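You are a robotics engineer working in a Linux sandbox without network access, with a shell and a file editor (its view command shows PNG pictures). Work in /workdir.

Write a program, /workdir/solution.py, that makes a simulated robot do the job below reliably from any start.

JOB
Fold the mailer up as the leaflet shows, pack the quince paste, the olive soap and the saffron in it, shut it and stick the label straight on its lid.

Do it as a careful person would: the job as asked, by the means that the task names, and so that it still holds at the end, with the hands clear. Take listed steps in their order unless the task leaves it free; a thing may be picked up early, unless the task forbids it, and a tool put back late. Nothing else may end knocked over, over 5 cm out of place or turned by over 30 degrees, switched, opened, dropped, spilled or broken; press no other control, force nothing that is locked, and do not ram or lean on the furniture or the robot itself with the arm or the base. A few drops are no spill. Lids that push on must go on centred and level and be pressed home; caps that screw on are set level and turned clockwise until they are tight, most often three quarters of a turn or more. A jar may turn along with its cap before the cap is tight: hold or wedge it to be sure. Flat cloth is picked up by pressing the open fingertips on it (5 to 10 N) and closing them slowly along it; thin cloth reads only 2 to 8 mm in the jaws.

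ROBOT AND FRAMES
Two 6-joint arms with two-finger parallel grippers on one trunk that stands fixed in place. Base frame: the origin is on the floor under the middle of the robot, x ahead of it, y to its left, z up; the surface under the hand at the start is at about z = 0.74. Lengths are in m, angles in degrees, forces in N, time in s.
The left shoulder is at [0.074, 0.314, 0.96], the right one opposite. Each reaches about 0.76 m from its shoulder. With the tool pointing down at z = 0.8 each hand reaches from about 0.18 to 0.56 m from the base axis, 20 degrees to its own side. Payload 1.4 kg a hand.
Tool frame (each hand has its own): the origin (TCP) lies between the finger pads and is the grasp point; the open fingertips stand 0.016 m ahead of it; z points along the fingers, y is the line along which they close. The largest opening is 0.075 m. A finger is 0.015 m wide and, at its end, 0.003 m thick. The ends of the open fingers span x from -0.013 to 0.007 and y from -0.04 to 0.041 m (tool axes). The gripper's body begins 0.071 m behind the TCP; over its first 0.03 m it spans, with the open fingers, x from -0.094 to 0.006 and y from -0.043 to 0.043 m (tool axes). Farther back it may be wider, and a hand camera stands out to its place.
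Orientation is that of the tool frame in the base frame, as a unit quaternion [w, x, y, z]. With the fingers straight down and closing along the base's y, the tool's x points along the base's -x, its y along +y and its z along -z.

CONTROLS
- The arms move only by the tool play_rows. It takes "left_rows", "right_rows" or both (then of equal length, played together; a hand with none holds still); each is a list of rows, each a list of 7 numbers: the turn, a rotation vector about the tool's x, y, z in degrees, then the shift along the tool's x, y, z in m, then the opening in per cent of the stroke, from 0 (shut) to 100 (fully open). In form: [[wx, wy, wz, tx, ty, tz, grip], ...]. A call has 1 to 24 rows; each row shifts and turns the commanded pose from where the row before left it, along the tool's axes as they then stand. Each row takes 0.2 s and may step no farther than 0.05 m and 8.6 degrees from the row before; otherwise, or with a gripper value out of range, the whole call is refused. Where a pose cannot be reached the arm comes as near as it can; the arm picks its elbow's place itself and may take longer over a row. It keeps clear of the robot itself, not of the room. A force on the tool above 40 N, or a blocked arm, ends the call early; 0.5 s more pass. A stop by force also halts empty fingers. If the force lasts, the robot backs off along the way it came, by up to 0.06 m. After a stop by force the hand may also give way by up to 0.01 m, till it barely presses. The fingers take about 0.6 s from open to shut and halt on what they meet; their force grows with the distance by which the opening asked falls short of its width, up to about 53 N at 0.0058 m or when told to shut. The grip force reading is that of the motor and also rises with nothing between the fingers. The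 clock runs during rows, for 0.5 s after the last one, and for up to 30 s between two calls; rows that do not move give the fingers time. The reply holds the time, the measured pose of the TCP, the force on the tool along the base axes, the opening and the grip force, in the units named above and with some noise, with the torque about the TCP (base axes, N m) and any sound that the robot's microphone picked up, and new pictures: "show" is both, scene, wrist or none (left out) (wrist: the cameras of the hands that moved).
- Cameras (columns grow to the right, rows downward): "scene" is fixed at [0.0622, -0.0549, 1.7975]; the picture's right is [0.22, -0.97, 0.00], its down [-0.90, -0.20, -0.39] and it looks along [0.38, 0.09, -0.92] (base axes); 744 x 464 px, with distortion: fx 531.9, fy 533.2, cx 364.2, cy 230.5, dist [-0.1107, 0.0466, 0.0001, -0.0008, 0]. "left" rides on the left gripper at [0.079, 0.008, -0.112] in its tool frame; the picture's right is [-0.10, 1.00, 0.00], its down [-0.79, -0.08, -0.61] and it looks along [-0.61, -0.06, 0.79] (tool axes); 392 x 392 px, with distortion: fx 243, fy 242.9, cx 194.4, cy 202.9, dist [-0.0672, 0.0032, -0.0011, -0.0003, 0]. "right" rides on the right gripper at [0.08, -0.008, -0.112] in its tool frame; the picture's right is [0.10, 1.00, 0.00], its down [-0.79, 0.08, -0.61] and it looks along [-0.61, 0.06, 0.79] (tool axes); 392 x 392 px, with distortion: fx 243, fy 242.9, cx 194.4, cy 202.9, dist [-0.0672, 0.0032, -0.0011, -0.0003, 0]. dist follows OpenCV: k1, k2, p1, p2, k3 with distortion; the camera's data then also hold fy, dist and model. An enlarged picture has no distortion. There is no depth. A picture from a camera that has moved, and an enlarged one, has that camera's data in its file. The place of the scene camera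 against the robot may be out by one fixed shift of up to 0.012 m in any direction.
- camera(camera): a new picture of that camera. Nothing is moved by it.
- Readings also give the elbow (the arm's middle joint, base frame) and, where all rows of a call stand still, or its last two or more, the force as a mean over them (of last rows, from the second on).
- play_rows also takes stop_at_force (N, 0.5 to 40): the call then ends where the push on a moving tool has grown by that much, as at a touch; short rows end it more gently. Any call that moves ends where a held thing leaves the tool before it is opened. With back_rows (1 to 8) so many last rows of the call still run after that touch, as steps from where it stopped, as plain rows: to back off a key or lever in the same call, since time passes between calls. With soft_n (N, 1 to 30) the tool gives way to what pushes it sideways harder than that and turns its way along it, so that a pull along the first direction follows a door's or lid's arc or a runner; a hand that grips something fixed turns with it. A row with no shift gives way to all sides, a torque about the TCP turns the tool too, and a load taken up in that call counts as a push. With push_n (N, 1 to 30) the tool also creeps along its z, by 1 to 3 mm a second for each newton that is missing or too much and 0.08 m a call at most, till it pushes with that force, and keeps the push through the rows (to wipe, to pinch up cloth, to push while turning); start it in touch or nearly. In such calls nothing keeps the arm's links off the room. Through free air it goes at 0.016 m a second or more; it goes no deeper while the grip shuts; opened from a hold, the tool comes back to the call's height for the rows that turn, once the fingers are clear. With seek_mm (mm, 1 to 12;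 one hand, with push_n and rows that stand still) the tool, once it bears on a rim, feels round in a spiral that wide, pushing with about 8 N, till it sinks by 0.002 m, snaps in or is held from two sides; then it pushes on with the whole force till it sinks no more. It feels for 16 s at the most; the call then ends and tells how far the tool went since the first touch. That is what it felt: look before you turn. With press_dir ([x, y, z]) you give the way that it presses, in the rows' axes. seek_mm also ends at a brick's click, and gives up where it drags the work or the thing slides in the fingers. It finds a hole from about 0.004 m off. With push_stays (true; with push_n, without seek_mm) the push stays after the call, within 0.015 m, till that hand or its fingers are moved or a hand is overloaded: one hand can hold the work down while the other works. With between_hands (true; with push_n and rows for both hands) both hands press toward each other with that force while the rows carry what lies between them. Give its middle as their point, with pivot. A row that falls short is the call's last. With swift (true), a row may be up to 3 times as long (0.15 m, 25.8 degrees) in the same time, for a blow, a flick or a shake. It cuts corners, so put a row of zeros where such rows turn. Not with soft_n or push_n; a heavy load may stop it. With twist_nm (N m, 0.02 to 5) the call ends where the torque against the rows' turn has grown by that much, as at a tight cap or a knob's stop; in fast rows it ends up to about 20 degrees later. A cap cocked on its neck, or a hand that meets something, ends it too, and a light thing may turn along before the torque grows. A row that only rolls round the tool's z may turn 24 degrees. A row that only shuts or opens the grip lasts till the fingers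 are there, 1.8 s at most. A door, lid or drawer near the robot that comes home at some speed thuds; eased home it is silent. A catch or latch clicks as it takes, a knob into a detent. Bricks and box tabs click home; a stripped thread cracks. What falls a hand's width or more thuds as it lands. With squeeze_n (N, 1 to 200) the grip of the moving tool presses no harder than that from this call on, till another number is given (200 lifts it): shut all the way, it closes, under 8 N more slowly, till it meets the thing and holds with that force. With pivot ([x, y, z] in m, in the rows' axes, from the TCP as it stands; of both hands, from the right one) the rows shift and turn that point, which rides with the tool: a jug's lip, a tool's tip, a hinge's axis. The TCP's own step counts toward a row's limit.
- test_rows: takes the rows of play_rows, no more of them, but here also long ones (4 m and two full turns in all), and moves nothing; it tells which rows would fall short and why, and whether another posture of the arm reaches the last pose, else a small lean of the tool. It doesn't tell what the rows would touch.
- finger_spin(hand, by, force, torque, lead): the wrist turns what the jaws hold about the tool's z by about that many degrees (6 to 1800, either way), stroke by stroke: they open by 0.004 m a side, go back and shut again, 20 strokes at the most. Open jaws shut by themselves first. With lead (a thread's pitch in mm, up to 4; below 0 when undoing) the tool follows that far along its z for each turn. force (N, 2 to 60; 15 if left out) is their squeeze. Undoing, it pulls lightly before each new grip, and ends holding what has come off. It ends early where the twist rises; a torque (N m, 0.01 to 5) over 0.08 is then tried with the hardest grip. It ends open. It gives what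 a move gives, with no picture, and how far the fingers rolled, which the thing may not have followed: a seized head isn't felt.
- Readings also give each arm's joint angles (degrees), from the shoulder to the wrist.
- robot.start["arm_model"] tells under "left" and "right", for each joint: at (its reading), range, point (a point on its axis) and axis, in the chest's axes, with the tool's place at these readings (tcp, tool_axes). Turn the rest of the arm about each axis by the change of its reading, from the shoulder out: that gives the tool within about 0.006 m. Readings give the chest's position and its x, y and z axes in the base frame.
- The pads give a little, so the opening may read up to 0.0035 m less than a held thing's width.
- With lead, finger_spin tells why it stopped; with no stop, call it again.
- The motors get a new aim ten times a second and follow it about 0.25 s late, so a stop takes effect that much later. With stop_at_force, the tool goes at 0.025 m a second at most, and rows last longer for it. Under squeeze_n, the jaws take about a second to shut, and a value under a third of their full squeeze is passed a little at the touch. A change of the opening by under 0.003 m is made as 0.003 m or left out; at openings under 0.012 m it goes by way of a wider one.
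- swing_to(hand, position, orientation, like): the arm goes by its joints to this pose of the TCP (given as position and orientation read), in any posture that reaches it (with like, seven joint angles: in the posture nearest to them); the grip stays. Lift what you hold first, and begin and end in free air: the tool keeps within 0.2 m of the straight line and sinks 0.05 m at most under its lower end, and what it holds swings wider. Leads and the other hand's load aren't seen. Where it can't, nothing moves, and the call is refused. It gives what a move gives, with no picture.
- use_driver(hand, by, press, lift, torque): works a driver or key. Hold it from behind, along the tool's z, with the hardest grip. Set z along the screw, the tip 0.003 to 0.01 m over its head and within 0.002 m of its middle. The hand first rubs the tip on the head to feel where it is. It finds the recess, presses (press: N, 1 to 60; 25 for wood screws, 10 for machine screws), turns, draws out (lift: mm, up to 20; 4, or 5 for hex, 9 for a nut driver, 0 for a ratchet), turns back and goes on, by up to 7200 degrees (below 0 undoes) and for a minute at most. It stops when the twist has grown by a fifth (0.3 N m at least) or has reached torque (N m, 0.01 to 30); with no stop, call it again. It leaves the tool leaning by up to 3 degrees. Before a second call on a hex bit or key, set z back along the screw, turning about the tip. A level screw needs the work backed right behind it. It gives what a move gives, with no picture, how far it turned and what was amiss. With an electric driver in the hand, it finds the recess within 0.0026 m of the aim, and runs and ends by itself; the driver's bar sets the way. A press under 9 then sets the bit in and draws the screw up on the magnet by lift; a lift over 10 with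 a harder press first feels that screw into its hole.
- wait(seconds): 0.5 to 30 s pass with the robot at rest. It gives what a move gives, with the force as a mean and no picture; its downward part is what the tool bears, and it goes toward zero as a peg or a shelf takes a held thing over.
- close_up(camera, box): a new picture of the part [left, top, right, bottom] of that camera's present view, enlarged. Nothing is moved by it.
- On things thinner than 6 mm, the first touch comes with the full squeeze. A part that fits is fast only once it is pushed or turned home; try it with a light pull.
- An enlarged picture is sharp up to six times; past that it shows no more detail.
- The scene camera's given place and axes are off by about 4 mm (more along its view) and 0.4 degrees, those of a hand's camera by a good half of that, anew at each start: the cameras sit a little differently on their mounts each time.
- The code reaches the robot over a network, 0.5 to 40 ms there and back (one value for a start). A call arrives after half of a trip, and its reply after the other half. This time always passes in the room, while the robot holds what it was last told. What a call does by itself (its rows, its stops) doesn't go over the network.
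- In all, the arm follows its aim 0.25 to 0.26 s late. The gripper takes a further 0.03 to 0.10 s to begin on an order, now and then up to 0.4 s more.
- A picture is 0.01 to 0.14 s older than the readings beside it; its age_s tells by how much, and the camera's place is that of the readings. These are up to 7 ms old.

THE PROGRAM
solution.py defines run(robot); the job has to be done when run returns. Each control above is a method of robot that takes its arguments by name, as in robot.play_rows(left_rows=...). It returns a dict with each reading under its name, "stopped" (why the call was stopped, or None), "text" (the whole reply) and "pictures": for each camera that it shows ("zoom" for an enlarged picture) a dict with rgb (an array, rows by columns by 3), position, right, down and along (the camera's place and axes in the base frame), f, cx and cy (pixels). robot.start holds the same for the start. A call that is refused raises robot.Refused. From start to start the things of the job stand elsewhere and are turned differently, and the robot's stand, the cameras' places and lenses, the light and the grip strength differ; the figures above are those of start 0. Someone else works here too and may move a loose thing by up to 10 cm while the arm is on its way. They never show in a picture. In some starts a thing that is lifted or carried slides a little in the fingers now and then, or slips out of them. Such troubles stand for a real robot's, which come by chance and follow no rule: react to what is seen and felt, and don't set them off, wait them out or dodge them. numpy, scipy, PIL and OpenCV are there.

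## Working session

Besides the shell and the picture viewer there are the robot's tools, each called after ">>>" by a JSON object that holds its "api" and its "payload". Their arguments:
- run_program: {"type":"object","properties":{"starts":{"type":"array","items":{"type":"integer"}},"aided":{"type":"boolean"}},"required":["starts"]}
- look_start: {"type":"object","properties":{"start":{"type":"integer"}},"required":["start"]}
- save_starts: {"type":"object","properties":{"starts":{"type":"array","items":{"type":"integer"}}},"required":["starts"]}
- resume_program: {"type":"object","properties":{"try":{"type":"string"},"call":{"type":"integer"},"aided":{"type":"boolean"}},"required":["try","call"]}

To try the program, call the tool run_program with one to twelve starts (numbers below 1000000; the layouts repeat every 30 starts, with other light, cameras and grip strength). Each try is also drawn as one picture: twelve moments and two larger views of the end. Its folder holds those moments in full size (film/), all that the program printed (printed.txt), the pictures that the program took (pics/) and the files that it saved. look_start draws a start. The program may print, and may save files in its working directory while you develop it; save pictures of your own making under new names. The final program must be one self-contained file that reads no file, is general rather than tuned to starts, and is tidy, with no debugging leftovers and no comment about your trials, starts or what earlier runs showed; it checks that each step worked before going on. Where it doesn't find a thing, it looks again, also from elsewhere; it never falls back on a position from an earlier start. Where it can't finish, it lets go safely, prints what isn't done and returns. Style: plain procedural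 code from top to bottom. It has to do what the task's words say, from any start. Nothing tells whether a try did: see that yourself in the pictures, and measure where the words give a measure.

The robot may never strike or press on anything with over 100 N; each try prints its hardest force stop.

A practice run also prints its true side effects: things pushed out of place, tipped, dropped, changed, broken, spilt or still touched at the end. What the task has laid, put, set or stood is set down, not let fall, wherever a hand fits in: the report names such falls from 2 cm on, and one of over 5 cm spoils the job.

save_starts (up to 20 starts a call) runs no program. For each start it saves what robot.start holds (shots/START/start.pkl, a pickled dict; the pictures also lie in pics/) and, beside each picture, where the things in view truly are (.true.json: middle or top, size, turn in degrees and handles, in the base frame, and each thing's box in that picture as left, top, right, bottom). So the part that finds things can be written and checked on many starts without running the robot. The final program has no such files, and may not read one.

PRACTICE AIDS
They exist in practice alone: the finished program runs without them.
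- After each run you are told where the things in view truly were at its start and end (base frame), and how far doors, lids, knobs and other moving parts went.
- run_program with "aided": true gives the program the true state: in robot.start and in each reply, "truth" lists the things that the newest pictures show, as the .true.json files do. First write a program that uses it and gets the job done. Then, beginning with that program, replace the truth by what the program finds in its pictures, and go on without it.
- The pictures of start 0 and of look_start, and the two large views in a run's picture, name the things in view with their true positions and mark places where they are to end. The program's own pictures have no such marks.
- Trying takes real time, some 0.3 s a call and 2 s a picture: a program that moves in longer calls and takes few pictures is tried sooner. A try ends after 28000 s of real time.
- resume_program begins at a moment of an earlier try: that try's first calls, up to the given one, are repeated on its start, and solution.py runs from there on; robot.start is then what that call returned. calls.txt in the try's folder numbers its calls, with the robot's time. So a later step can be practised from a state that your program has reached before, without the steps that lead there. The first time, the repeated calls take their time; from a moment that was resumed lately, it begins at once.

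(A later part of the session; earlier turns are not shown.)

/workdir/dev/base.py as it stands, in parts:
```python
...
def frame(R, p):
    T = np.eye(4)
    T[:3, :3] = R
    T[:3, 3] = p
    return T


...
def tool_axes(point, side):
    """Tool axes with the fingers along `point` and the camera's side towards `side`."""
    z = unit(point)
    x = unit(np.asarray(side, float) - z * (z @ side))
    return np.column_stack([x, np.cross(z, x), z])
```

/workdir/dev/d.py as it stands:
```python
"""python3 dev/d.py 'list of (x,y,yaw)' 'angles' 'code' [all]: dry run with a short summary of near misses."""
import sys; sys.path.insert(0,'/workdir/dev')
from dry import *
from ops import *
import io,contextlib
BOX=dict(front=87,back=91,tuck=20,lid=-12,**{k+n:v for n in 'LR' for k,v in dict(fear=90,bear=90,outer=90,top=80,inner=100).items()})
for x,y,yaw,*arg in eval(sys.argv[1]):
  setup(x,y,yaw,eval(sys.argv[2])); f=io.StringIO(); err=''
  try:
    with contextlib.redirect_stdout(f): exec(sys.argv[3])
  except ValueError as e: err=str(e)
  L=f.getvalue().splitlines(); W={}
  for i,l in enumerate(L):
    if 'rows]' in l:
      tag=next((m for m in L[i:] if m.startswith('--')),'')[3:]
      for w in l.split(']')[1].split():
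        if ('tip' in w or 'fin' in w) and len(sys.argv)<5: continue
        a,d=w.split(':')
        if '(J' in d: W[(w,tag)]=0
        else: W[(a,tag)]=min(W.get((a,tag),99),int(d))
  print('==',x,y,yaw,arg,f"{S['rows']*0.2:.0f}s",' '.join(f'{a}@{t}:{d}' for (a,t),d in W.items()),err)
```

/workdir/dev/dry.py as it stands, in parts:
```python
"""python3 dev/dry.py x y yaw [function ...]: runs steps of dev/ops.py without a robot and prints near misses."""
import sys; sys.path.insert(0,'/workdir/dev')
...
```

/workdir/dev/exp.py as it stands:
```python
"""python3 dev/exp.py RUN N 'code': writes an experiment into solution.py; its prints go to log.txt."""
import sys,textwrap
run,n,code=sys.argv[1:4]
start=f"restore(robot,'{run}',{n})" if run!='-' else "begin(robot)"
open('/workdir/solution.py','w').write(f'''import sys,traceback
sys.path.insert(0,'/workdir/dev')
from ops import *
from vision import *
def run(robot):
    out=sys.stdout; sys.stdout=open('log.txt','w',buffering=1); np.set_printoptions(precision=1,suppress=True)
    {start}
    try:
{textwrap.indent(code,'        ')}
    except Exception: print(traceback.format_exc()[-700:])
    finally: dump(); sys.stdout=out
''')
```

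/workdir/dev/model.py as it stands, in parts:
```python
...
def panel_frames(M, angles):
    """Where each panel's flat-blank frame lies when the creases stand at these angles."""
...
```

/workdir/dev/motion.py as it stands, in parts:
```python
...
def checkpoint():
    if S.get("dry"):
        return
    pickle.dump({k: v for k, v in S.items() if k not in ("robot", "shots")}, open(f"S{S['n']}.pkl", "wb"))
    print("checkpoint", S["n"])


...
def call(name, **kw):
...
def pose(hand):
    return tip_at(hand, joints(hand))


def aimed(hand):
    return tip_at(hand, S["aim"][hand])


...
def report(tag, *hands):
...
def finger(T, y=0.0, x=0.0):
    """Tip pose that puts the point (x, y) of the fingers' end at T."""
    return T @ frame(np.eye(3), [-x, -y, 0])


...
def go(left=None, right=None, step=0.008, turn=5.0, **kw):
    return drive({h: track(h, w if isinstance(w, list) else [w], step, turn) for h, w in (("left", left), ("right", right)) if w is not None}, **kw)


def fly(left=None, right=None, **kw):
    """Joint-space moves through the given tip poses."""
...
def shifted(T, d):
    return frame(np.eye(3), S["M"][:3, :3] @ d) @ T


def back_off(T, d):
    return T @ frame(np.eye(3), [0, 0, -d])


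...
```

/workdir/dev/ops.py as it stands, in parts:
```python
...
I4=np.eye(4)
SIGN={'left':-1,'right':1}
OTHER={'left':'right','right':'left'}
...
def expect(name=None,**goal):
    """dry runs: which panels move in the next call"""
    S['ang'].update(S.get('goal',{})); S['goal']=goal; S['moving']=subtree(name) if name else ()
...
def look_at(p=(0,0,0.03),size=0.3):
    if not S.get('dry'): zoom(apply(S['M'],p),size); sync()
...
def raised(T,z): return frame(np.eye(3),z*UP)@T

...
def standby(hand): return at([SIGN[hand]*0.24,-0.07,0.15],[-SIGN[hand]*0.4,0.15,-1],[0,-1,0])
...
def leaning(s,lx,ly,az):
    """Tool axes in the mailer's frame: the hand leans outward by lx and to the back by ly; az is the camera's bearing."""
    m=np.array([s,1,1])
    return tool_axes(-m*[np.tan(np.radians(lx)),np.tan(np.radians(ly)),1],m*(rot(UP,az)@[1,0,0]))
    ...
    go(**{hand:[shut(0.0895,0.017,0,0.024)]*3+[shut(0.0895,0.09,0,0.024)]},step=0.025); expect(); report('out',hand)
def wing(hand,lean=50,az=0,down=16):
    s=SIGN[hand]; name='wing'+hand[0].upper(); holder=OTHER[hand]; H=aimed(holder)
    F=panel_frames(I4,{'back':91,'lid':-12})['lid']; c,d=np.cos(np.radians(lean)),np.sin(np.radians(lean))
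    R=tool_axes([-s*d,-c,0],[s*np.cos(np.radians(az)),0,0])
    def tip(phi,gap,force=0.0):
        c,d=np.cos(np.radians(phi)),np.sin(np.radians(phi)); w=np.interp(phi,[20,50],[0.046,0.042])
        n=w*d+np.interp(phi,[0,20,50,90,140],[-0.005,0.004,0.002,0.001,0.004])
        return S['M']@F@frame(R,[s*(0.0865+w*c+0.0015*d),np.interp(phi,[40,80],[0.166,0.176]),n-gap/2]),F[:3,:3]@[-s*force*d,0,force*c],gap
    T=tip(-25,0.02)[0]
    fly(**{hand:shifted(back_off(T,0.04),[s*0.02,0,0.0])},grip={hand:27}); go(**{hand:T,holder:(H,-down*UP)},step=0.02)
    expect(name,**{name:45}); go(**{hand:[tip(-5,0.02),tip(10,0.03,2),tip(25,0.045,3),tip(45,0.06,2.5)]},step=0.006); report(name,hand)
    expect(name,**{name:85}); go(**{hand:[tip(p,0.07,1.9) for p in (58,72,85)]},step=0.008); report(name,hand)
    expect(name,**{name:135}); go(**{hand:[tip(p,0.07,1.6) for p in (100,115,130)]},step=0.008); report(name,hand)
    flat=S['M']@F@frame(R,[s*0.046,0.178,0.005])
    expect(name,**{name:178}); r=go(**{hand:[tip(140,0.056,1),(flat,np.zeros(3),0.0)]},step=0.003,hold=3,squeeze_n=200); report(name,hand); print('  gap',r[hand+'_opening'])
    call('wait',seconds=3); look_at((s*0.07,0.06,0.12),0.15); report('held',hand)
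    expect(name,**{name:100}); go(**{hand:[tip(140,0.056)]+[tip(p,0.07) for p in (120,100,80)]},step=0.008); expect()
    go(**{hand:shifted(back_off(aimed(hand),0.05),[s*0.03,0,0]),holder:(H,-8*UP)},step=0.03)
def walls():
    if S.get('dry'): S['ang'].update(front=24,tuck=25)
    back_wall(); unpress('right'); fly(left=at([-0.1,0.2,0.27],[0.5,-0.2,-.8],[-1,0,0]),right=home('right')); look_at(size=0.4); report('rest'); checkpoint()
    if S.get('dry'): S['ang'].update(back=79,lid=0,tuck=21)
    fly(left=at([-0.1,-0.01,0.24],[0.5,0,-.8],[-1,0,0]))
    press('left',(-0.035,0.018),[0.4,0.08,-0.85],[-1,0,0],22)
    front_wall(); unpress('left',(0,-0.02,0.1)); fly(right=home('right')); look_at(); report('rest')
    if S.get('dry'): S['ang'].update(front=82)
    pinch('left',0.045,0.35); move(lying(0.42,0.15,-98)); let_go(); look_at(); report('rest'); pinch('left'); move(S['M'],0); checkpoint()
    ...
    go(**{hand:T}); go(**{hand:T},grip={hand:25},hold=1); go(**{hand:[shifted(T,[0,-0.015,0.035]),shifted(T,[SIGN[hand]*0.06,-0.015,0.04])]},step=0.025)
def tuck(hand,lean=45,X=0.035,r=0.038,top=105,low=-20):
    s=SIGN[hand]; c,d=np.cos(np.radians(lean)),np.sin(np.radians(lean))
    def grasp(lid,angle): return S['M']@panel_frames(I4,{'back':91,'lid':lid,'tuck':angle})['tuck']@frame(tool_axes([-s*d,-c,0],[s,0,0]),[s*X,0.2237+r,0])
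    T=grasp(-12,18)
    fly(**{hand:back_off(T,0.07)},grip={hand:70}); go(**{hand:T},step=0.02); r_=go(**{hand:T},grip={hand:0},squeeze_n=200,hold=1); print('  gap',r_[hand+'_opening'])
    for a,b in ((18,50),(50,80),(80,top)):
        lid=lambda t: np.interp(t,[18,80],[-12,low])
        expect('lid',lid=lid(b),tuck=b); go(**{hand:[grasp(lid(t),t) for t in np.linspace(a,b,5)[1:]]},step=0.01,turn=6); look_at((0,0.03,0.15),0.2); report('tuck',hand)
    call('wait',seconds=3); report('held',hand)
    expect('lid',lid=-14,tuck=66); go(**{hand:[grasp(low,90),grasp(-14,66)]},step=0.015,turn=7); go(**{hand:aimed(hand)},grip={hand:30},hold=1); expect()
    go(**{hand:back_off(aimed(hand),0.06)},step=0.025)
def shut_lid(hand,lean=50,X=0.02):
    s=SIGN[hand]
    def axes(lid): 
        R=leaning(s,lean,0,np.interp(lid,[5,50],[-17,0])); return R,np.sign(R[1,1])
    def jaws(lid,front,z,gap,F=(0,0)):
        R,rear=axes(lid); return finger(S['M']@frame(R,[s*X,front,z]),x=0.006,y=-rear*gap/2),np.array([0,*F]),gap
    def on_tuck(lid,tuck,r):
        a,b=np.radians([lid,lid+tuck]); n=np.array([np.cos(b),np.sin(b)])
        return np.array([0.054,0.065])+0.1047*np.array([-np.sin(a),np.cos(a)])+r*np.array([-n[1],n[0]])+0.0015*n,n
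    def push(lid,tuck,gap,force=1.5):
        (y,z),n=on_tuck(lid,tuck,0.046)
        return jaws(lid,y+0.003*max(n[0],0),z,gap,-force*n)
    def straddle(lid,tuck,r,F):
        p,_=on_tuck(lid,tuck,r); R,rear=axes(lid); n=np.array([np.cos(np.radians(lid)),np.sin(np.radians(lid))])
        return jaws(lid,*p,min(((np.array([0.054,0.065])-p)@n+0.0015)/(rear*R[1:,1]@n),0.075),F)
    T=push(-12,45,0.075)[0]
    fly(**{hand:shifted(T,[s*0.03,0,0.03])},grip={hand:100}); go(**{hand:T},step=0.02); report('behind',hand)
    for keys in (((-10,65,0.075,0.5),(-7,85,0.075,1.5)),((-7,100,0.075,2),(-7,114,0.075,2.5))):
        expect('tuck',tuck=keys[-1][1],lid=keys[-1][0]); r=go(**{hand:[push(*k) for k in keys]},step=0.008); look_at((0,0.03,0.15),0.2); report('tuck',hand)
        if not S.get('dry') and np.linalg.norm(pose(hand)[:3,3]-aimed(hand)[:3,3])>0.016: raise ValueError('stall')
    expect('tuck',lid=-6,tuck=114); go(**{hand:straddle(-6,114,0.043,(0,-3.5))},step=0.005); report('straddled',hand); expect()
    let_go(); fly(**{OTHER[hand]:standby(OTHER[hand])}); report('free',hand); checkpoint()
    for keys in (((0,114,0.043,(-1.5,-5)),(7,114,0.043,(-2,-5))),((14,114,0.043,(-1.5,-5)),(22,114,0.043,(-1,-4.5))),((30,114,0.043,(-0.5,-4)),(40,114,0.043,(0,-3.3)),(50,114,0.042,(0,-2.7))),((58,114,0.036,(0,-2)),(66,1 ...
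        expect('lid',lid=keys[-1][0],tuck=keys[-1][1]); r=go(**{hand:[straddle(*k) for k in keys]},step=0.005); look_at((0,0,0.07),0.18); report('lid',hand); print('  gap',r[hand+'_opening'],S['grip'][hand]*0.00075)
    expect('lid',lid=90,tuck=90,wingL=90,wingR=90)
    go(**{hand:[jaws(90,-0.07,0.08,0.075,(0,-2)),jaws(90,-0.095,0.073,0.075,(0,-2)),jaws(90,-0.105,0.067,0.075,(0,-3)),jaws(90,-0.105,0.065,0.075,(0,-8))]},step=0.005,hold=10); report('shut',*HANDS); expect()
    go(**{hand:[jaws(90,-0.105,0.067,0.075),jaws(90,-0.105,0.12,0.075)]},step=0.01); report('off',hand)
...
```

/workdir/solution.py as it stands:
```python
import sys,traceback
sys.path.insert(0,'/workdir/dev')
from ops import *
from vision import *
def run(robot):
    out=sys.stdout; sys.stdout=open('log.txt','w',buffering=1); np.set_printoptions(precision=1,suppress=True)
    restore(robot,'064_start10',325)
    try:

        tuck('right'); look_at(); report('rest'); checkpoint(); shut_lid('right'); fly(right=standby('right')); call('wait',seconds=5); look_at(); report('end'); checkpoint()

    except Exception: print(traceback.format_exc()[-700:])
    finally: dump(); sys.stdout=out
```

View /tmp/z.png

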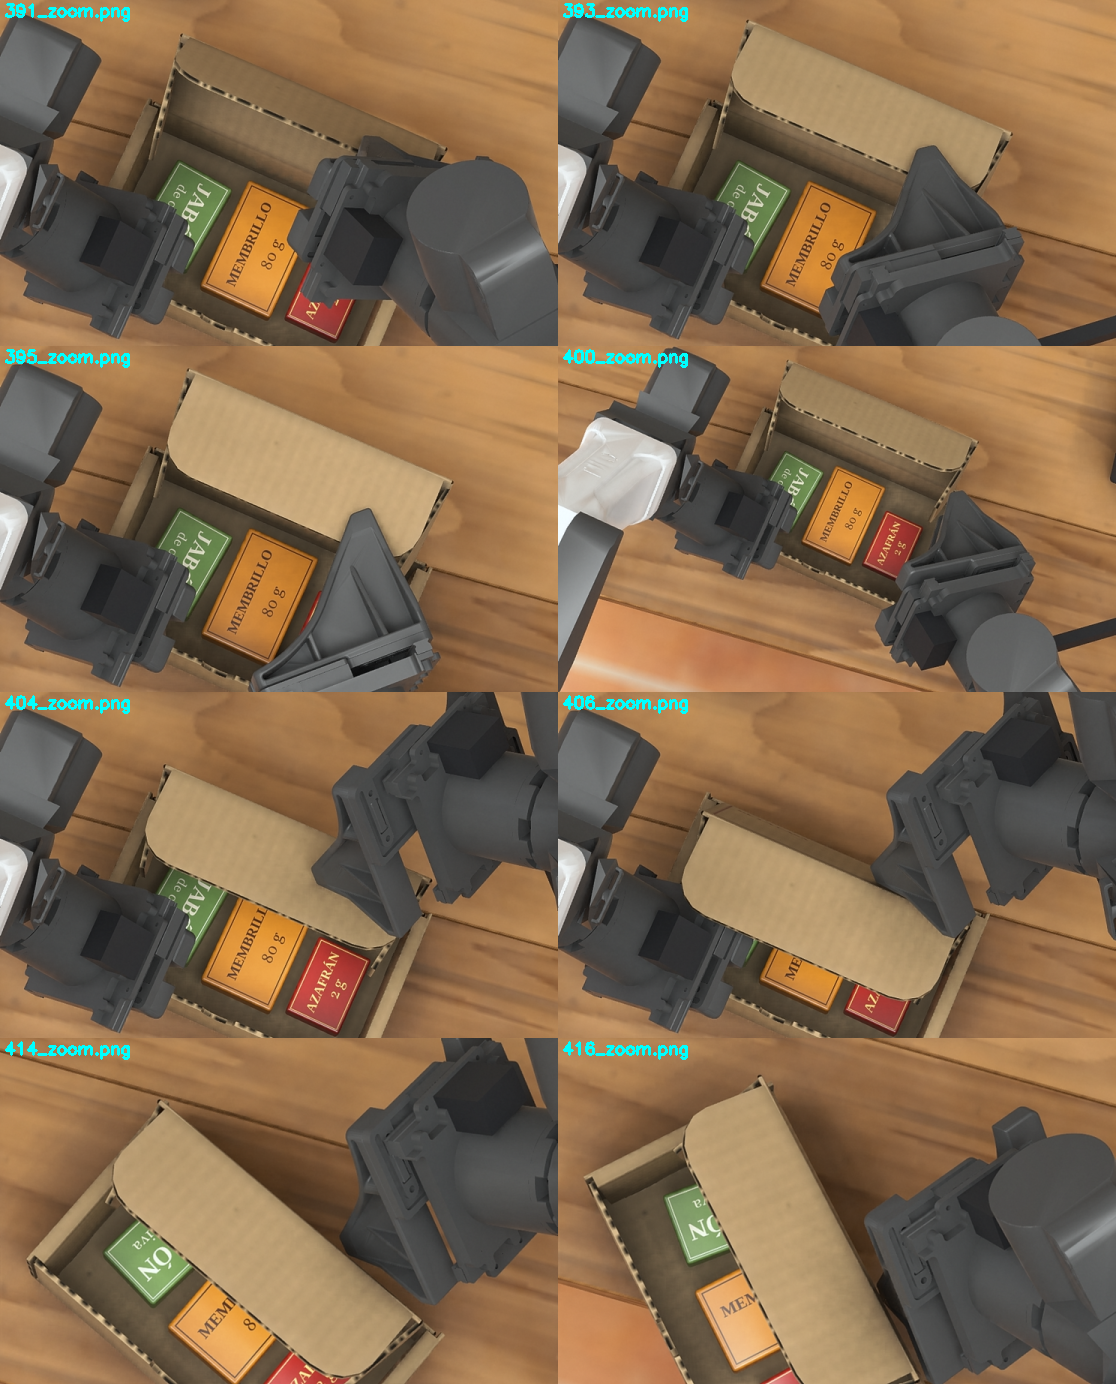

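```bash
cd /workdir
python3 - <<'E'
s=open('dev/ops.py').read()
a=s.index("def wing("); b=s.index("def walls(")
w=s[a:b].replace("def wing(hand,lean=50,az=0,down=16):","def wing(hand,lean=50,high=0.176,deep=0.046,down=16):").replace("[s*np.cos(np.radians(az)),0,0]","[s,0,0]").replace("[0.166,0.176]","[0.166,high]").replace("[s*0.046,0.178,0.005]","[s*deep,high+0.002,0.005]")
open('dev/ops.py','w').write(s[:a]+w+s[b:])
E
python3 dev/d.py "[(x,y,yaw,l,0.162,0.05) for l in (65,72) for x,y,yaw in ((0.41,0.10,-98),(0.41,0.14,-100),(0.41,0.14,-110),(0.42,0.16,-115))]" "{**BOX,'tuck':100}" "
pinch('left',0.04,1.1,88,0.045); fly(right=standby('right')); wing('right',*arg)" all | sed -E 's/l.(tip|fin)1\/front[^ ]* //g'
python3 dev/d.py "[(x,y,yaw,l,0.162,0.05) for l in (65,72) for x,y,yaw in ((0.41,0.07,-78),(0.41,0.07,-68),(0.41,0.04,-70),(0.41,0.04,-60))]" "{**BOX,'tuck':100}" "
pinch('right',0.04,1.1,88,0.045); wing('left',*arg)" all | sed -E 's/r.(tip|fin)-?1\/front[^ ]* //g'
```

```text
== 0.41 0.1 -98 [65, 0.162, 0.05] 22s r.cam/feeder@wingR:-9 r.stick/feeder@wingR:12 r.tip1/wingR@wingR:-2 r.fin1/tuck@wingR:-6 r.tip-1/lid@wingR:-3 r.fin-1/lid@wingR:-6 r.fin-1/tuck@wingR:-5 r.root-1/lid@wingR:0 r.tip-1/wingR@wingR:-3 r.fin-1/wingR@wingR:-6 r.root-1/wingR@wingR:3 r.cam/feeder@:-8 
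== 0.41 0.14 -100 [65, 0.162, 0.05] 23s r.cam/feeder@wingR:-9 r.stick/feeder@wingR:11 r.tip1/wingR@wingR:-2 r.fin1/tuck@wingR:-6 r.tip-1/lid@wingR:-3 r.fin-1/lid@wingR:-6 r.fin-1/tuck@wingR:-5 r.root-1/lid@wingR:0 r.tip-1/wingR@wingR:-3 r.fin-1/wingR@wingR:-6 r.root-1/wingR@wingR:3 r.cam/feeder@:8 
== 0.41 0.14 -110 [65, 0.162, 0.05] 0s  ('UNREACHABLE fly', 'left', np.float64(0.0030581820900478676), array([  -0.,   26.,  107.,   65.,   45., -118.]))
== 0.42 0.16 -115 [65, 0.162, 0.05] 0s  ('UNREACHABLE fly', 'left', np.float64(0.031636568870917536), array([  -3.,   33.,   97.,   75.,   48., -118.]))
== 0.41 0.1 -98 [72, 0.162, 0.05] 23s r.cam/feeder@wingR:-18 r.stick/feeder@wingR:-3 r.tip-1/lid@wingR:-3 r.fin-1/lid@wingR:-6 r.tip-1/wingR@wingR:-3 r.fin-1/wingR@wingR:-6 r.stick/feeder@:4 r.cam/feeder@:-17 
== 0.41 0.14 -100 [72, 0.162, 0.05] 23s r.stick/feeder@wingR:0 r.cam/feeder@wingR:-16 r.tip-1/lid@wingR:-3 r.fin-1/lid@wingR:-6 r.tip-1/wingR@wingR:-3 r.fin-1/wingR@wingR:-6 r.cam/feeder@:-11 r.stick/feeder@:12 
== 0.41 0.14 -110 [72, 0.162, 0.05] 0s  ('UNREACHABLE fly', 'left', np.float64(0.0030581820900478676), array([  -0.,   26.,  107.,   65.,   45., -118.]))
== 0.42 0.16 -115 [72, 0.162, 0.05] 0s  ('UNREACHABLE fly', 'left', np.float64(0.031636568870917536), array([  -3.,   33.,   97.,   75.,   48., -118.]))
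== 0.41 0.07 -78 [65, 0.162, 0.05] 21s r.cam/feeder@wingL:9 l.tip-1/wingL@wingL:-2 l.tip1/lid@wingL:-3 l.fin1/lid@wingL:-6 l.fin1/tuck@wingL:-5 l.root1/lid@wingL:0 l.fin-1/tuck@wingL:-6 l.tip1/wingL@wingL:-3 l.fin1/wingL@wingL:-6 l.root1/wingL@wingL:3 r.cam/feeder@:9 
== 0.41 0.07 -68 [65, 0.162, 0.05] 21s r.cam/feeder@wingL:-7 r.stick/feeder@wingL:7 l.tip-1/wingL@wingL:-2 l.tip1/lid@wingL:-3 l.fin1/lid@wingL:-6 l.fin1/tuck@wingL:-5 l.root1/lid@wingL:0 l.fin-1/tuck@wingL:-6 l.tip1/wingL@wingL:-3 l.fin1/wingL@wingL:-6 l.root1/wingL@wingL:3 r.stick/feeder@:7 r.cam/feeder@:-7 
== 0.41 0.04 -70 [65, 0.162, 0.05] 21s r.stick/feeder@wingL:4 r.cam/feeder@wingL:-15 l.tip-1/wingL@wingL:-2 l.tip1/lid@wingL:-3 l.fin1/lid@wingL:-6 l.fin1/tuck@wingL:-5 l.root1/lid@wingL:0 l.fin-1/tuck@wingL:-6 l.tip1/wingL@wingL:-3 l.fin1/wingL@wingL:-6 l.root1/wingL@wingL:3 r.stick/feeder@:4 r.cam/feeder@:-15 
== 0.41 0.04 -60 [65, 0.162, 0.05] 21s r.cam/feeder@wingL:-16 r.stick/feeder@wingL:2 l.tip-1/wingL@wingL:-2 l.tip1/lid@wingL:-3 l.fin1/lid@wingL:-6 l.fin1/tuck@wingL:-5 l.root1/lid@wingL:0 l.fin-1/tuck@wingL:-6 l.tip1/wingL@wingL:-3 l.fin1/wingL@wingL:-6 l.root1/wingL@wingL:3 r.stick/feeder@:2 r.cam/feeder@:-16 
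== 0.41 0.07 -78 [72, 0.162, 0.05] 21s r.cam/feeder@wingL:9 l.tip1/lid@wingL:-3 l.fin1/lid@wingL:-6 l.tip1/wingL@wingL:-3 l.fin1/wingL@wingL:-6 r.cam/feeder@:9 
== 0.41 0.07 -68 [72, 0.162, 0.05] 21s r.cam/feeder@wingL:-7 r.stick/feeder@wingL:7 l.tip1/lid@wingL:-3 l.fin1/lid@wingL:-6 l.tip1/wingL@wingL:-3 l.fin1/wingL@wingL:-6 r.stick/feeder@:7 r.cam/feeder@:-7 
== 0.41 0.04 -70 [72, 0.162, 0.05] 21s r.stick/feeder@wingL:4 r.cam/feeder@wingL:-15 l.tip1/lid@wingL:-3 l.fin1/lid@wingL:-6 l.tip1/wingL@wingL:-3 l.fin1/wingL@wingL:-6 r.stick/feeder@:4 r.cam/feeder@:-15 
== 0.41 0.04 -60 [72, 0.162, 0.05] 21s r.cam/feeder@wingL:-16 r.stick/feeder@wingL:2 l.tip1/lid@wingL:-3 l.fin1/lid@wingL:-6 l.tip1/wingL@wingL:-3 l.fin1/wingL@wingL:-6 r.stick/feeder@:2 r.cam/feeder@:-16 
```

```bash
cd /workdir && python3 - <<'E'
s=open('dev/ops.py').read()
a=s.index("def tuck("); b=s.index("def shut_lid(")
new='''def tuck(hand,lean=40,X=0.0,flat=68,lid=-4):
    s=SIGN[hand]; holder=OTHER[hand]
    def on_lid(b): return S['M']@panel_frames(I4,{'back':91,'lid':b})['lid']
    def axes(s,lean): return tool_axes([-s*np.sin(np.radians(lean)),-np.cos(np.radians(lean)),0],[s,0,0])
    G=frame(axes(-s,flat),[-s*0.064,0.15,0]); T=on_lid(-10)@G; F=on_lid(lid); R=axes(s,lean)
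    def tip(phi,gap,force=0.0):
        c,d=np.cos(np.radians(phi)),np.sin(np.radians(phi)); r=0.045
        return F@finger(frame(R,[s*X,0.2237+r*c+0.0015*d,r*d+np.interp(phi,[0,20,50,90,140],[-0.005,0.004,0.002,0.001,0.004])-gap/2]),x=0.004),S['M'][:3,:3].T@F[:3,:3]@[0,-force*d,force*c],gap
    B=tip(-15,0.02)[0]
    fly(**{holder:shifted(back_off(T,0.05),[0,0,0.02]),hand:shifted(B,[s*0.09,0.005,0.02])},grip={holder:55,hand:27}); go(**{holder:T,hand:B},step=0.02)
    r=go(**{holder:T},grip={holder:0},squeeze_n=200,hold=1); print('  gap',r[holder+'_opening'])
    H=F@G; expect('lid',lid=lid); go(**{holder:(H,-4*UP)}); report('lid held',holder)
    for keys,back in ((((5,0.02,0),(20,0.03,1),(35,0.045,2.5),(50,0.06,3.5)),1.5),(((65,0.07,4.5),(80,0.07,4.5),(95,0.07,4.5)),0),(((110,0.07,4.5),(125,0.07,4.5),(135,0.06,4)),-1.5)):
        expect('tuck',tuck=keys[-1][0]); go(**{hand:[tip(*k) for k in keys],holder:(H,[0,back,-4])},step=0.007); look_at((0,0.03,0.15),0.2); report('tuck',*HANDS)
    expect('tuck',tuck=176); r=go(**{hand:[(F@finger(frame(R,[s*X,0.185,0.004]),x=0.004),np.zeros(3),0.0)],holder:(H,-4*UP)},step=0.002,hold=3,squeeze_n=200); report('tuck',*HANDS); print('  gap',r[hand+'_opening'])
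    call('wait',seconds=3); look_at((0,0.03,0.15),0.2); report('held',hand)
    expect('tuck',tuck=100); go(**{hand:[tip(140,0.056)]+[tip(p,0.07) for p in (120,100,80)]},step=0.008); expect()
    go(**{holder:H},grip={holder:25},hold=1); go(**{hand:shifted(aimed(hand),[s*0.07,0,0.03]),holder:back_off(H,0.08)},step=0.025)
'''
s=s[:a]+new+s[b:]
a=s.index("def wing("); b=s.index("def walls(")
s=s[:a]+'''def wing(hand,lean=72,high=0.162,deep=0.05,down=16,lid=-10):
    s=SIGN[hand]; name='wing'+hand[0].upper(); holder=OTHER[hand]; H=aimed(holder)
    F=panel_frames(I4,{'back':91,'lid':lid})['lid']
    def axes(phi):
        b=np.radians(np.interp(phi,[60,125],[50,lean])); return tool_axes([-s*np.sin(b),-np.cos(b),0],[s,0,0])
    def tip(phi,gap,force=0.0):
        c,d=np.cos(np.radians(phi)),np.sin(np.radians(phi)); w=np.interp(phi,[20,50],[0.046,0.042])
        n=w*d+np.interp(phi,[0,20,50,90,140],[-0.005,0.004,0.002,0.001,0.004])
        return S['M']@F@frame(axes(phi),[s*(0.0865+w*c+0.0015*d),np.interp(phi,[40,80],[0.166,high]),n-gap/2]),F[:3,:3]@[-s*force*d,0,force*c],gap
    T=tip(-25,0.02)[0]
    fly(**{hand:shifted(back_off(T,0.03),[s*0.01,0,0.02])},grip={hand:27}); go(**{hand:T,holder:(H,-down*UP)},step=0.02)
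    expect(name,**{name:45}); go(**{hand:[tip(-5,0.02),tip(10,0.03,2),tip(25,0.045,3),tip(45,0.06,2.5)]},step=0.006); report(name,hand)
    expect(name,**{name:85}); go(**{hand:[tip(p,0.07,1.9) for p in (58,72,85)]},step=0.008); report(name,hand)
    expect(name,**{name:135}); go(**{hand:[tip(p,0.07,1.9) for p in (100,115,130)]},step=0.008); report(name,hand)
    flat=S['M']@F@frame(axes(180),[s*deep,high+0.002,0.005])
    expect(name,**{name:178}); r=go(**{hand:[tip(140,0.056,1.5),(flat,[-s,0,0],0.0)]},step=0.003,hold=3,squeeze_n=200); report(name,hand); print('  gap',r[hand+'_opening'])
    call('wait',seconds=3); look_at((s*0.07,0.06,0.12),0.15); report('held',hand)
    expect(name,**{name:100}); go(**{hand:[tip(140,0.056)]+[tip(p,0.07) for p in (120,100,80)]},step=0.008); expect()
    go(**{hand:shifted(back_off(aimed(hand),0.04),[s*0.02,0,0.02]),holder:(H,-8*UP)},step=0.03)
'''+s[b:]
open('dev/ops.py','w').write(s)
E
cat > /tmp/f <<'E'
#!/bin/bash
sed -E 's/[lr]\.(tip|fin|root)-?1\/(front|lid|wing[LR])[^ ]* //g; s/np.float64//'
E
chmod +x /tmp/f
python3 dev/d.py "[(x,y,yaw,l) for l in (40,25) for x,y,yaw in ((0.40,0.10,-92),(0.40,0.10,-85),(0.40,0.08,-80))]" "BOX" "tuck('right',*arg)" all | /tmp/f
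python3 dev/d.py "[(0.41,0.14,-98),(0.41,0.16,-98)]" "{**BOX,'tuck':100}" "
pinch('left',0.04,0.8,88,0.04); fly(right=standby('right')); wing('right',*arg)" all | /tmp/f
python3 dev/d.py "[(0.41,0.08,-80),(0.40,0.10,-85)]" "{**BOX,'tuck':100}" "
pinch('right',0.045,0.6,88); wing('left',*arg)" all | /tmp/f
```

```text
== 0.4 0.1 -92 [40] 0s  ('UNREACHABLE fly', 'left', (0.006480763671410724), array([  -8.,   52.,   69.,   88.,   25., -113.]))
== 0.4 0.1 -85 [40] 0s  ('UNREACHABLE fly', 'right', (0.016440594225570968), array([ 28.,  67.,   3.,  88.,  53., -60.]))
== 0.4 0.08 -80 [40] 0s  ('UNREACHABLE fly', 'right', (0.021157882336298697), array([ 26.,  67.,   2.,  88.,  51., -67.]))
== 0.4 0.1 -92 [25] 0s  ('UNREACHABLE fly', 'left', (0.006480763671410724), array([  -8.,   52.,   69.,   88.,   25., -113.]))
== 0.4 0.1 -85 [25] 0s  ('UNREACHABLE fly', 'right', (0.032310506820977476), array([ 32.,  66.,   2.,  88.,  67., -59.]))
== 0.4 0.08 -80 [25] 0s  ('UNREACHABLE fly', 'right', (0.03660045906046973), array([ 31.,  66.,   2.,  88.,  66., -66.]))
== 0.41 0.14 -98 [] 23s r.cam/feeder@wingR:9 r.cam/feeder@:9 
== 0.41 0.16 -98 [] 23s 
== 0.41 0.08 -80 [] 20s 
== 0.4 0.1 -85 [] 20s l:78..84(J3)@wingL:0 
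```

```bash
cd /workdir && python3 dev/d.py "[(x,y,yaw,l,0.0,68,lid) for l in (55,65) for lid in (-4,3) for x,y,yaw in ((0.40,0.10,-88),(0.40,0.08,-85),(0.39,0.06,-85))]" "BOX" "tuck('right',*arg)" all | /tmp/f
echo; python3 dev/d.py "[(x,y,yaw,l,0.0,62,lid) for l in (30,45) for lid in (0,) for x,y,yaw in ((0.40,0.10,-92),(0.40,0.14,-92),(0.40,0.14,-85))]" "BOX" "tuck('left',*arg)" all | /tmp/f
```

```text
== 0.4 0.1 -88 [55, 0.0, 68, -4] 19s l.body/wingL@lid held:-4 held:-4 held:-4 held:-2 held:-4 held:-3 held:0 l.body/wingL@tuck:-4 r.tip1/tuck@tuck:-2 r.cam/wingR@tuck:-4 r.root1/tuck@tuck:4 r.tip-1/tuck@tuck:-5 r.fin-1/tuck@tuck:-5 r.root-1/tuck@tuck:-3 l.body/wingL@:-4 r.cam/wingR@:-1 l:56..80(J3)@:0 l:-117..-99(J5)@:0 
== 0.4 0.08 -85 [55, 0.0, 68, -4] 18s l.body/wingL@lid held:-4 held:-4 held:-4 held:-2 held:-4 held:-3 held:0 l.body/wingL@tuck:-4 r.tip1/tuck@tuck:-2 r.cam/wingR@tuck:-4 r.root1/tuck@tuck:4 r.tip-1/tuck@tuck:-5 r.fin-1/tuck@tuck:-5 r.root-1/tuck@tuck:-3 l.body/wingL@:-4 r.cam/wingR@:-1 
== 0.39 0.06 -85 [55, 0.0, 68, -4] 18s held:-4 l.body/wingL@lid held:-4 held:-4 held:-2 held:-4 held:-3 held:0 l.body/wingL@tuck:-4 r.tip1/tuck@tuck:-2 r.cam/wingR@tuck:-4 r.root1/tuck@tuck:4 r.tip-1/tuck@tuck:-5 r.fin-1/tuck@tuck:-5 r.root-1/tuck@tuck:-3 l.body/wingL@:-4 r.cam/wingR@:-1 
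== 0.4 0.1 -88 [55, 0.0, 68, 3] 18s l.body/wingL@lid held:-4 held:-4 held:-4 held:-2 held:-4 held:-3 held:0 l.body/wingL@tuck:-4 r.tip1/tuck@tuck:-2 r.cam/wingR@tuck:-4 r.root1/tuck@tuck:3 r.tip-1/tuck@tuck:-5 r.fin-1/tuck@tuck:-5 r.root-1/tuck@tuck:-3 l.body/wingL@:-4 r.cam/wingR@:-1 ('UNREACHABLE', 'left', (0.0061), array([ -14.,   40.,   92.,   72.,   24., -118.]))
== 0.4 0.08 -85 [55, 0.0, 68, 3] 18s l.body/wingL@lid held:-4 held:-4 held:-4 held:-2 held:-4 held:-3 held:0 l.body/wingL@tuck:-4 r.tip1/tuck@tuck:-2 r.cam/wingR@tuck:-4 r.root1/tuck@tuck:3 r.tip-1/tuck@tuck:-5 r.fin-1/tuck@tuck:-5 r.root-1/tuck@tuck:-3 l.body/wingL@:-4 r.cam/wingR@:-1 
== 0.39 0.06 -85 [55, 0.0, 68, 3] 18s held:-4 l.body/wingL@lid held:-4 held:-4 held:-2 held:-4 held:-3 held:0 l.body/wingL@tuck:-4 r.tip1/tuck@tuck:-2 r.cam/wingR@tuck:-4 r.root1/tuck@tuck:3 r.tip-1/tuck@tuck:-5 r.fin-1/tuck@tuck:-5 r.root-1/tuck@tuck:-3 l.body/wingL@:-4 r.cam/wingR@:-1 
== 0.4 0.1 -88 [65, 0.0, 68, -4] 19s l.body/wingL@lid held:-4 held:-4 held:-4 held:-2 held:-4 held:-3 held:0 l.body/wingL@tuck:-4 r.tip1/tuck@tuck:-2 r.cam/wingR@tuck:-6 r.body/lid@tuck:-4 r.body/tuck@tuck:-4 r.stick/wingR@tuck:1 r.body/wingR@tuck:4 r.root1/tuck@tuck:3 r.tip-1/tuck@tuck:-5 r.fin-1/tuck@tuck:-5 r.root-1/tuck@tuck:-3 l.body/wingL@:-4 r.body/lid@:0 r.stick/wingR@:3 r.cam/wingR@:-6 l:56..80(J3)@:0 l:-117..-99(J5)@:0 
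== 0.4 0.08 -85 [65, 0.0, 68, -4] 18s l.body/wingL@lid held:-4 held:-4 held:-4 held:-2 held:-4 held:-3 held:0 l.body/wingL@tuck:-4 r.tip1/tuck@tuck:-2 r.cam/wingR@tuck:-6 r.body/lid@tuck:-4 r.body/tuck@tuck:-4 r.stick/wingR@tuck:1 r.body/wingR@tuck:4 r.root1/tuck@tuck:3 r.tip-1/tuck@tuck:-5 r.fin-1/tuck@tuck:-5 r.root-1/tuck@tuck:-3 l.body/wingL@:-4 r.body/lid@:0 r.stick/wingR@:3 r.cam/wingR@:-6 
== 0.39 0.06 -85 [65, 0.0, 68, -4] 18s held:-4 l.body/wingL@lid held:-4 held:-4 held:-2 held:-4 held:-3 held:0 l.body/wingL@tuck:-4 r.tip1/tuck@tuck:-2 r.cam/wingR@tuck:-6 r.body/lid@tuck:-4 r.body/tuck@tuck:-4 r.stick/wingR@tuck:1 r.body/wingR@tuck:4 r.root1/tuck@tuck:3 r.tip-1/tuck@tuck:-5 r.fin-1/tuck@tuck:-5 r.root-1/tuck@tuck:-3 l.body/wingL@:-4 r.body/lid@:0 r.stick/wingR@:3 r.cam/wingR@:-6 
== 0.4 0.1 -88 [65, 0.0, 68, 3] 18s l.body/wingL@lid held:-4 held:-4 held:-4 held:-2 held:-4 held:-3 held:0 l.body/wingL@tuck:-4 r.tip1/tuck@tuck:-2 r.cam/wingR@tuck:-6 r.body/lid@tuck:-4 r.body/tuck@tuck:-4 r.stick/wingR@tuck:1 r.body/wingR@tuck:4 r.root1/tuck@tuck:3 r.tip-1/tuck@tuck:-5 r.fin-1/tuck@tuck:-5 r.root-1/tuck@tuck:-3 l.body/wingL@:-4 r.body/lid@:0 r.stick/wingR@:3 r.cam/wingR@:-6 ('UNREACHABLE', 'left', (0.0061), array([ -14.,   40.,   92.,   72.,   24., -118.]))
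== 0.4 0.08 -85 [65, 0.0, 68, 3] 19s l.body/wingL@lid held:-4 held:-4 held:-4 held:-2 held:-4 held:-3 held:0 l.body/wingL@tuck:-4 r.tip1/tuck@tuck:-2 r.cam/wingR@tuck:-6 r.body/lid@tuck:-4 r.body/tuck@tuck:-4 r.stick/wingR@tuck:1 r.body/wingR@tuck:4 r.root1/tuck@tuck:3 r.tip-1/tuck@tuck:-5 r.fin-1/tuck@tuck:-5 r.root-1/tuck@tuck:-3 l.body/wingL@:-4 r.body/lid@:0 r.stick/wingR@:3 r.cam/wingR@:-6 
== 0.39 0.06 -85 [65, 0.0, 68, 3] 19s held:-4 l.body/wingL@lid held:-4 held:-4 held:-2 held:-4 held:-3 held:0 l.body/wingL@tuck:-4 r.tip1/tuck@tuck:-2 r.cam/wingR@tuck:-6 r.body/lid@tuck:-4 r.body/tuck@tuck:-4 r.stick/wingR@tuck:1 r.body/wingR@tuck:4 r.root1/tuck@tuck:3 r.tip-1/tuck@tuck:-5 r.fin-1/tuck@tuck:-5 r.root-1/tuck@tuck:-3 l.body/wingL@:-4 r.body/lid@:0 r.stick/wingR@:3 r.cam/wingR@:-6 

== 0.4 0.1 -92 [30, 0.0, 62, 0] 18s l:78..85(J3)@lid held:0 r.cam/feeder@lid held:-7 r.body/wingR@lid held:-5 l.tip-1/tuck@lid held:-3 l:74..83(J3)@lid held:0 held:0 held:-4 held:-4 held:-4 held:-4 held:-3 r.body/wingR@tuck:-5 r.cam/feeder@tuck:-6 l.tip-1/tuck@tuck:-2 l.tip1/tuck@tuck:-5 l.fin1/tuck@tuck:-5 r.tip1/tuck@tuck:-4 r.body/wingR@:-5 r.cam/feeder@:-6 
== 0.4 0.14 -92 [30, 0.0, 62, 0] 0s  ('UNREACHABLE fly', 'left', (0.001216852412754081), array([  3.,  36.,  54.,  88.,  60., -89.]))
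== 0.4 0.14 -85 [30, 0.0, 62, 0] 18s l:77..81(J3)@lid held:0 r.body/wingR@lid held:-5 r.cam/feeder@lid held:5 l.tip-1/tuck@lid held:-3 held:0 held:-4 held:-4 held:-4 held:-4 held:-3 r.body/wingR@tuck:-5 r.cam/feeder@tuck:6 l.tip-1/tuck@tuck:-2 l.tip1/tuck@tuck:-5 l.fin1/tuck@tuck:-5 r.tip1/tuck@tuck:-4 r.body/wingR@:-5 r.cam/feeder@:6 
== 0.4 0.1 -92 [45, 0.0, 62, 0] 18s l:78..84(J3)@lid held:0 r.cam/feeder@lid held:-7 r.body/wingR@lid held:-5 l.tip-1/tuck@lid held:-4 held:0 held:-4 held:-4 held:-4 held:-4 held:-3 r.body/wingR@tuck:-5 r.cam/feeder@tuck:-6 l.tip-1/tuck@tuck:-2 l.tip1/tuck@tuck:-5 l.fin1/tuck@tuck:-5 l.root1/tuck@tuck:0 l.root-1/tuck@tuck:4 r.tip1/tuck@tuck:-4 r.body/wingR@:-5 r.cam/feeder@:-6 
== 0.4 0.14 -92 [45, 0.0, 62, 0] 0s  ('UNREACHABLE fly', 'left', (0.011547016012010348), array([ -3.,  38.,  55.,  88.,  45., -97.]))
== 0.4 0.14 -85 [45, 0.0, 62, 0] 18s r.body/wingR@lid held:-5 r.cam/feeder@lid held:5 l.tip-1/tuck@lid held:-4 held:0 held:-4 held:-4 held:-4 held:-4 held:-3 r.body/wingR@tuck:-5 r.cam/feeder@tuck:6 l.tip-1/tuck@tuck:-2 l.tip1/tuck@tuck:-5 l.fin1/tuck@tuck:-5 l.root1/tuck@tuck:0 l.root-1/tuck@tuck:4 r.tip1/tuck@tuck:-4 r.body/wingR@:-5 r.cam/feeder@:6 
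```

```bash
cd /workdir && cp dev/ops.py dev/ops_b.py
python3 - <<'E'
s=open('dev/ops.py').read()
a=s.index("def tuck("); b=s.index("GOODS=")
new='''def tuck_pinch(lid,angle,lean=42,X=0.04,r=0.038):
    c,d=np.cos(np.radians(lean)),np.sin(np.radians(lean))
    return S['M']@panel_frames(I4,{'back':91,'lid':lid,'tuck':angle})['tuck']@frame(tool_axes([-d,-c,0],[1,0,0]),[X,0.2237+r,0])
def tuck(top=108,low=-21):
    T=tuck_pinch(-12,18)
    fly(right=back_off(T,0.07),grip={'right':70}); go(right=T,step=0.02); r=go(right=T,grip={'right':0},squeeze_n=200,hold=1); print('  gap',r['right_opening'])
    lid=lambda t: np.interp(t,[18,80],[-12,low])
    for a,b in ((18,60),(60,top)):
        expect('lid',lid=lid(b),tuck=b); go(right=[(tuck_pinch(lid(t),t),np.interp(t,[18,50],[0,1])*np.array([0,2,-6])) for t in np.linspace(a,b,7)[1:]],step=0.01,turn=6); look_at((0,0.03,0.15),0.2); report('tuck','right')
    expect()
def shut_lid(lean=30,X=-0.015,back=10):
    hand='left'; hinge=np.array([0.053,0.065])
    def axes(lid): return leaning(-1,lean,np.interp(lid,[-20,0,25,55,90],[back,back-3,-8,-30,-35]),0)
    def jaws(lid,front,z,gap,F=(0,0)):
        R=axes(lid); return finger(S['M']@frame(R,[X,front,z]),x=0.006,y=-np.sign(R[1,1])*gap/2),np.array([0,*F]),gap
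    def straddle(lid,tuck,r,N,rear,extra=0.0):
        a,b=np.radians([lid,lid+tuck]); m,n=np.array([np.cos(a),np.sin(a)]),np.array([np.cos(b),np.sin(b)]); y=axes(lid)[1:,1]
        p=hinge+0.1047*np.array([-m[1],m[0]])+r*np.array([-n[1],n[0]])+0.0015*n
        return jaws(lid,*p,min(((hinge-p)@m+0.0015)/abs(y@m)+extra,0.075),-N*n-rear*m)
    def check(tag):
        look_at((0,0,0.1),0.22); report(tag,hand); print('  gap',S['reply'][hand+'_opening'],round(S['grip'][hand]*0.00075,4))
        if not S.get('dry') and np.linalg.norm(pose(hand)[:3,3]-aimed(hand)[:3,3])>0.02: raise ValueError('stall')
    T=straddle(-17,106,0.047,0,0,0.016)
    fly(left=shifted(T[0],[-0.03,0,0.025]),grip={hand:90}); go(left=[T,straddle(-17,110,0.047,4,0,0.008)],step=0.008); check('took over')
    H=aimed('right'); go(right=H); go(right=H,grip={'right':16},hold=1); go(right=back_off(H,0.07),step=0.02); fly(right=standby('right')); check('free'); checkpoint()
    for keys in (((-10,114,0.047,5,0.5,0.002),(0,114,0.047,5,1.2)),((12,114,0.047,5,2),(25,114,0.047,5,2.2)),((38,114,0.047,5,2.2),(50,114,0.045,5,2.2)),((57,114,0.04,5,2.2),(64,112,0.032,4,2.5))):
        expect('lid',lid=keys[-1][0],tuck=keys[-1][1]); go(left=[straddle(*k) for k in keys],step=0.005); check('lid')
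    def press(lid,force,a=0.025,gap=0.06):
        b=np.radians(lid); m=np.array([np.cos(b),np.sin(b)]); R=axes(lid)
        return finger(S['M']@frame(R,[X,*(hinge+(0.1047-a)*np.array([-m[1],m[0]])+0.0015*m)]),x=0.006,y=np.sign(R[1,1])*gap/2),np.r_[0,-force*m],gap
    expect('lid',lid=90,tuck=90,wingL=90,wingR=90)
    go(left=[press(66,3,0.028,0.05),press(78,3.5),press(90,4)],step=0.005); check('down'); go(left=press(90,9),hold=10); check('shut'); expect()
    go(left=[press(90,0),raised(press(90,0)[0],0.01),shifted(press(90,0)[0],[0,-0.02,0.08])],step=0.006); check('off')
'''
open('dev/ops.py','w').write(s[:a]+new+s[b:])
E
python3 dev/d.py "[(x,y,yaw,l) for l in (30,45) for x,y,yaw in ((0.40,0.10,-90),(0.40,0.08,-85),(0.40,0.06,-85))]" "{**BOX,'wingL':100,'wingR':100}" "
pinch('left',0.04,1.1,88,0.045); fly(right=standby('right')); tuck(); let_go(); shut_lid(*arg)" all | /tmp/f
```

```text
== 0.4 0.1 -90 [30] 25s r.tip1/tuck@tuck:-4 r:-84..-12(J3)@tuck:0 r.tip1/tuck@took over:-3 over:-3 l.tip1/tuck@took over:-3 l:41..86(J3)@took over:0 l:77..84(J3)@took over:0 r.tip1/tuck@:-3 r:-84..-84(J3)@:0 ('UNREACHABLE', 'right', (0.0083), array([ 51.,  40., 141., -88.,  99., -88.]))
== 0.4 0.08 -85 [30] 25s r.tip1/tuck@tuck:-4 r:-86..-12(J3)@tuck:0 r.tip1/tuck@took over:-3 over:-3 l.tip1/tuck@took over:-2 r.tip1/tuck@:-3 r:-86..-86(J3)@:0 ('UNREACHABLE', 'right', (0.0063), array([ 45.,  40., 141., -88.,  88., -89.]))
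== 0.4 0.06 -85 [30] 14s r.tip1/tuck@tuck:-4 ('UNREACHABLE', 'right', (0.0036), array([ 43.,  41., 140., -88.,  86., -89.]))
== 0.4 0.1 -90 [45] 25s r.tip1/tuck@tuck:-3 r:-84..-12(J3)@tuck:0 r.tip1/tuck@took over:-3 l.tip1/tuck@took over:-4 r.tip1/tuck@:-3 r:-84..-84(J3)@:0 ('UNREACHABLE', 'right', (0.0083), array([ 51.,  40., 141., -88.,  99., -88.]))
== 0.4 0.08 -85 [45] 25s r.tip1/tuck@tuck:-4 r:-86..-12(J3)@tuck:0 r.tip1/tuck@took over:-3 l.tip1/tuck@took over:-3 r.tip1/tuck@:-3 r:-86..-86(J3)@:0 ('UNREACHABLE', 'right', (0.0063), array([ 45.,  40., 141., -88.,  88., -89.]))
== 0.4 0.06 -85 [45] 14s r.tip1/tuck@tuck:-4 ('UNREACHABLE', 'right', (0.0036), array([ 43.,  41., 140., -88.,  86., -89.]))
```

```bash
cd /workdir && python3 - <<'E'
s=open('dev/ops.py').read()
s=s.replace("go(right=back_off(H,0.07),step=0.02)","go(right=[tuck_pinch(-21,105,X=0.05,r=0.07),tuck_pinch(-21,95,X=0.08,r=0.085)],step=0.015)")
open('dev/ops.py','w').write(s)
E
python3 dev/d.py "[(x,y,yaw,l) for l in (30,45) for x,y,yaw in ((0.40,0.10,-90),(0.41,0.10,-88),(0.41,0.08,-88))]" "{**BOX,'wingL':100,'wingR':100}" "
pinch('left',0.04,1.1,88,0.045); fly(right=standby('right')); tuck(); let_go(); shut_lid(*arg)" all | /tmp/f
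```

```text
== 0.4 0.1 -90 [30] 49s r.tip1/tuck@tuck:-4 r:-84..-12(J3)@tuck:0 r.tip1/tuck@took over:-3 over:-3 l.tip1/tuck@took over:-3 l:41..86(J3)@took over:0 l:77..84(J3)@took over:0 r.tip1/tuck@free:-3 r:-84..-84(J3)@free:0 r:-84..-65(J3)@free:0 
== 0.41 0.1 -88 [30] 49s r.tip1/tuck@tuck:-4 r:-83..-11(J3)@tuck:0 r.tip1/tuck@took over:-3 l.tip1/tuck@took over:-5 l:38..86(J3)@took over:0 l:77..85(J3)@took over:0 r.tip1/tuck@free:-3 r:-83..-83(J3)@free:0 r:-82..-64(J3)@free:0 
== 0.41 0.08 -88 [30] 49s r.tip1/tuck@tuck:-4 r:-85..-12(J3)@tuck:0 r.tip1/tuck@took over:-3 l.tip1/tuck@took over:-3 l:33..85(J3)@took over:0 l:77..84(J3)@took over:0 r.tip1/tuck@free:-3 r:-85..-85(J3)@free:0 r:-85..-66(J3)@free:0 
== 0.4 0.1 -90 [45] 49s r.tip1/tuck@tuck:-4 r:-84..-12(J3)@tuck:0 r.tip1/tuck@took over:-3 l.tip1/tuck@took over:-4 r.tip1/tuck@free:-3 r:-84..-84(J3)@free:0 r:-84..-65(J3)@free:0 
== 0.41 0.1 -88 [45] 49s r.tip1/tuck@tuck:-4 r:-83..-11(J3)@tuck:0 r.tip1/tuck@took over:-3 l.tip1/tuck@took over:-4 r.tip1/tuck@free:-3 r:-83..-83(J3)@free:0 r:-82..-64(J3)@free:0 
== 0.41 0.08 -88 [45] 49s r.tip1/tuck@tuck:-4 r:-85..-12(J3)@tuck:0 r.tip1/tuck@took over:-3 l.tip1/tuck@took over:-4 r.tip1/tuck@free:-3 r:-85..-85(J3)@free:0 r:-85..-66(J3)@free:0 
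```

```bash
cd /workdir && python3 dev/exp.py 064_start10 325 "
move(lying(0.41,0.10,-90)); follow(); tuck(); let_go(); look_at((0,0.03,0.12),0.22); report('let go','right'); checkpoint(); shut_lid(40); fly(left=standby('left')); call('wait',seconds=5); look_at(); report('end'); checkpoint()
"
```

```text
(no output)
```

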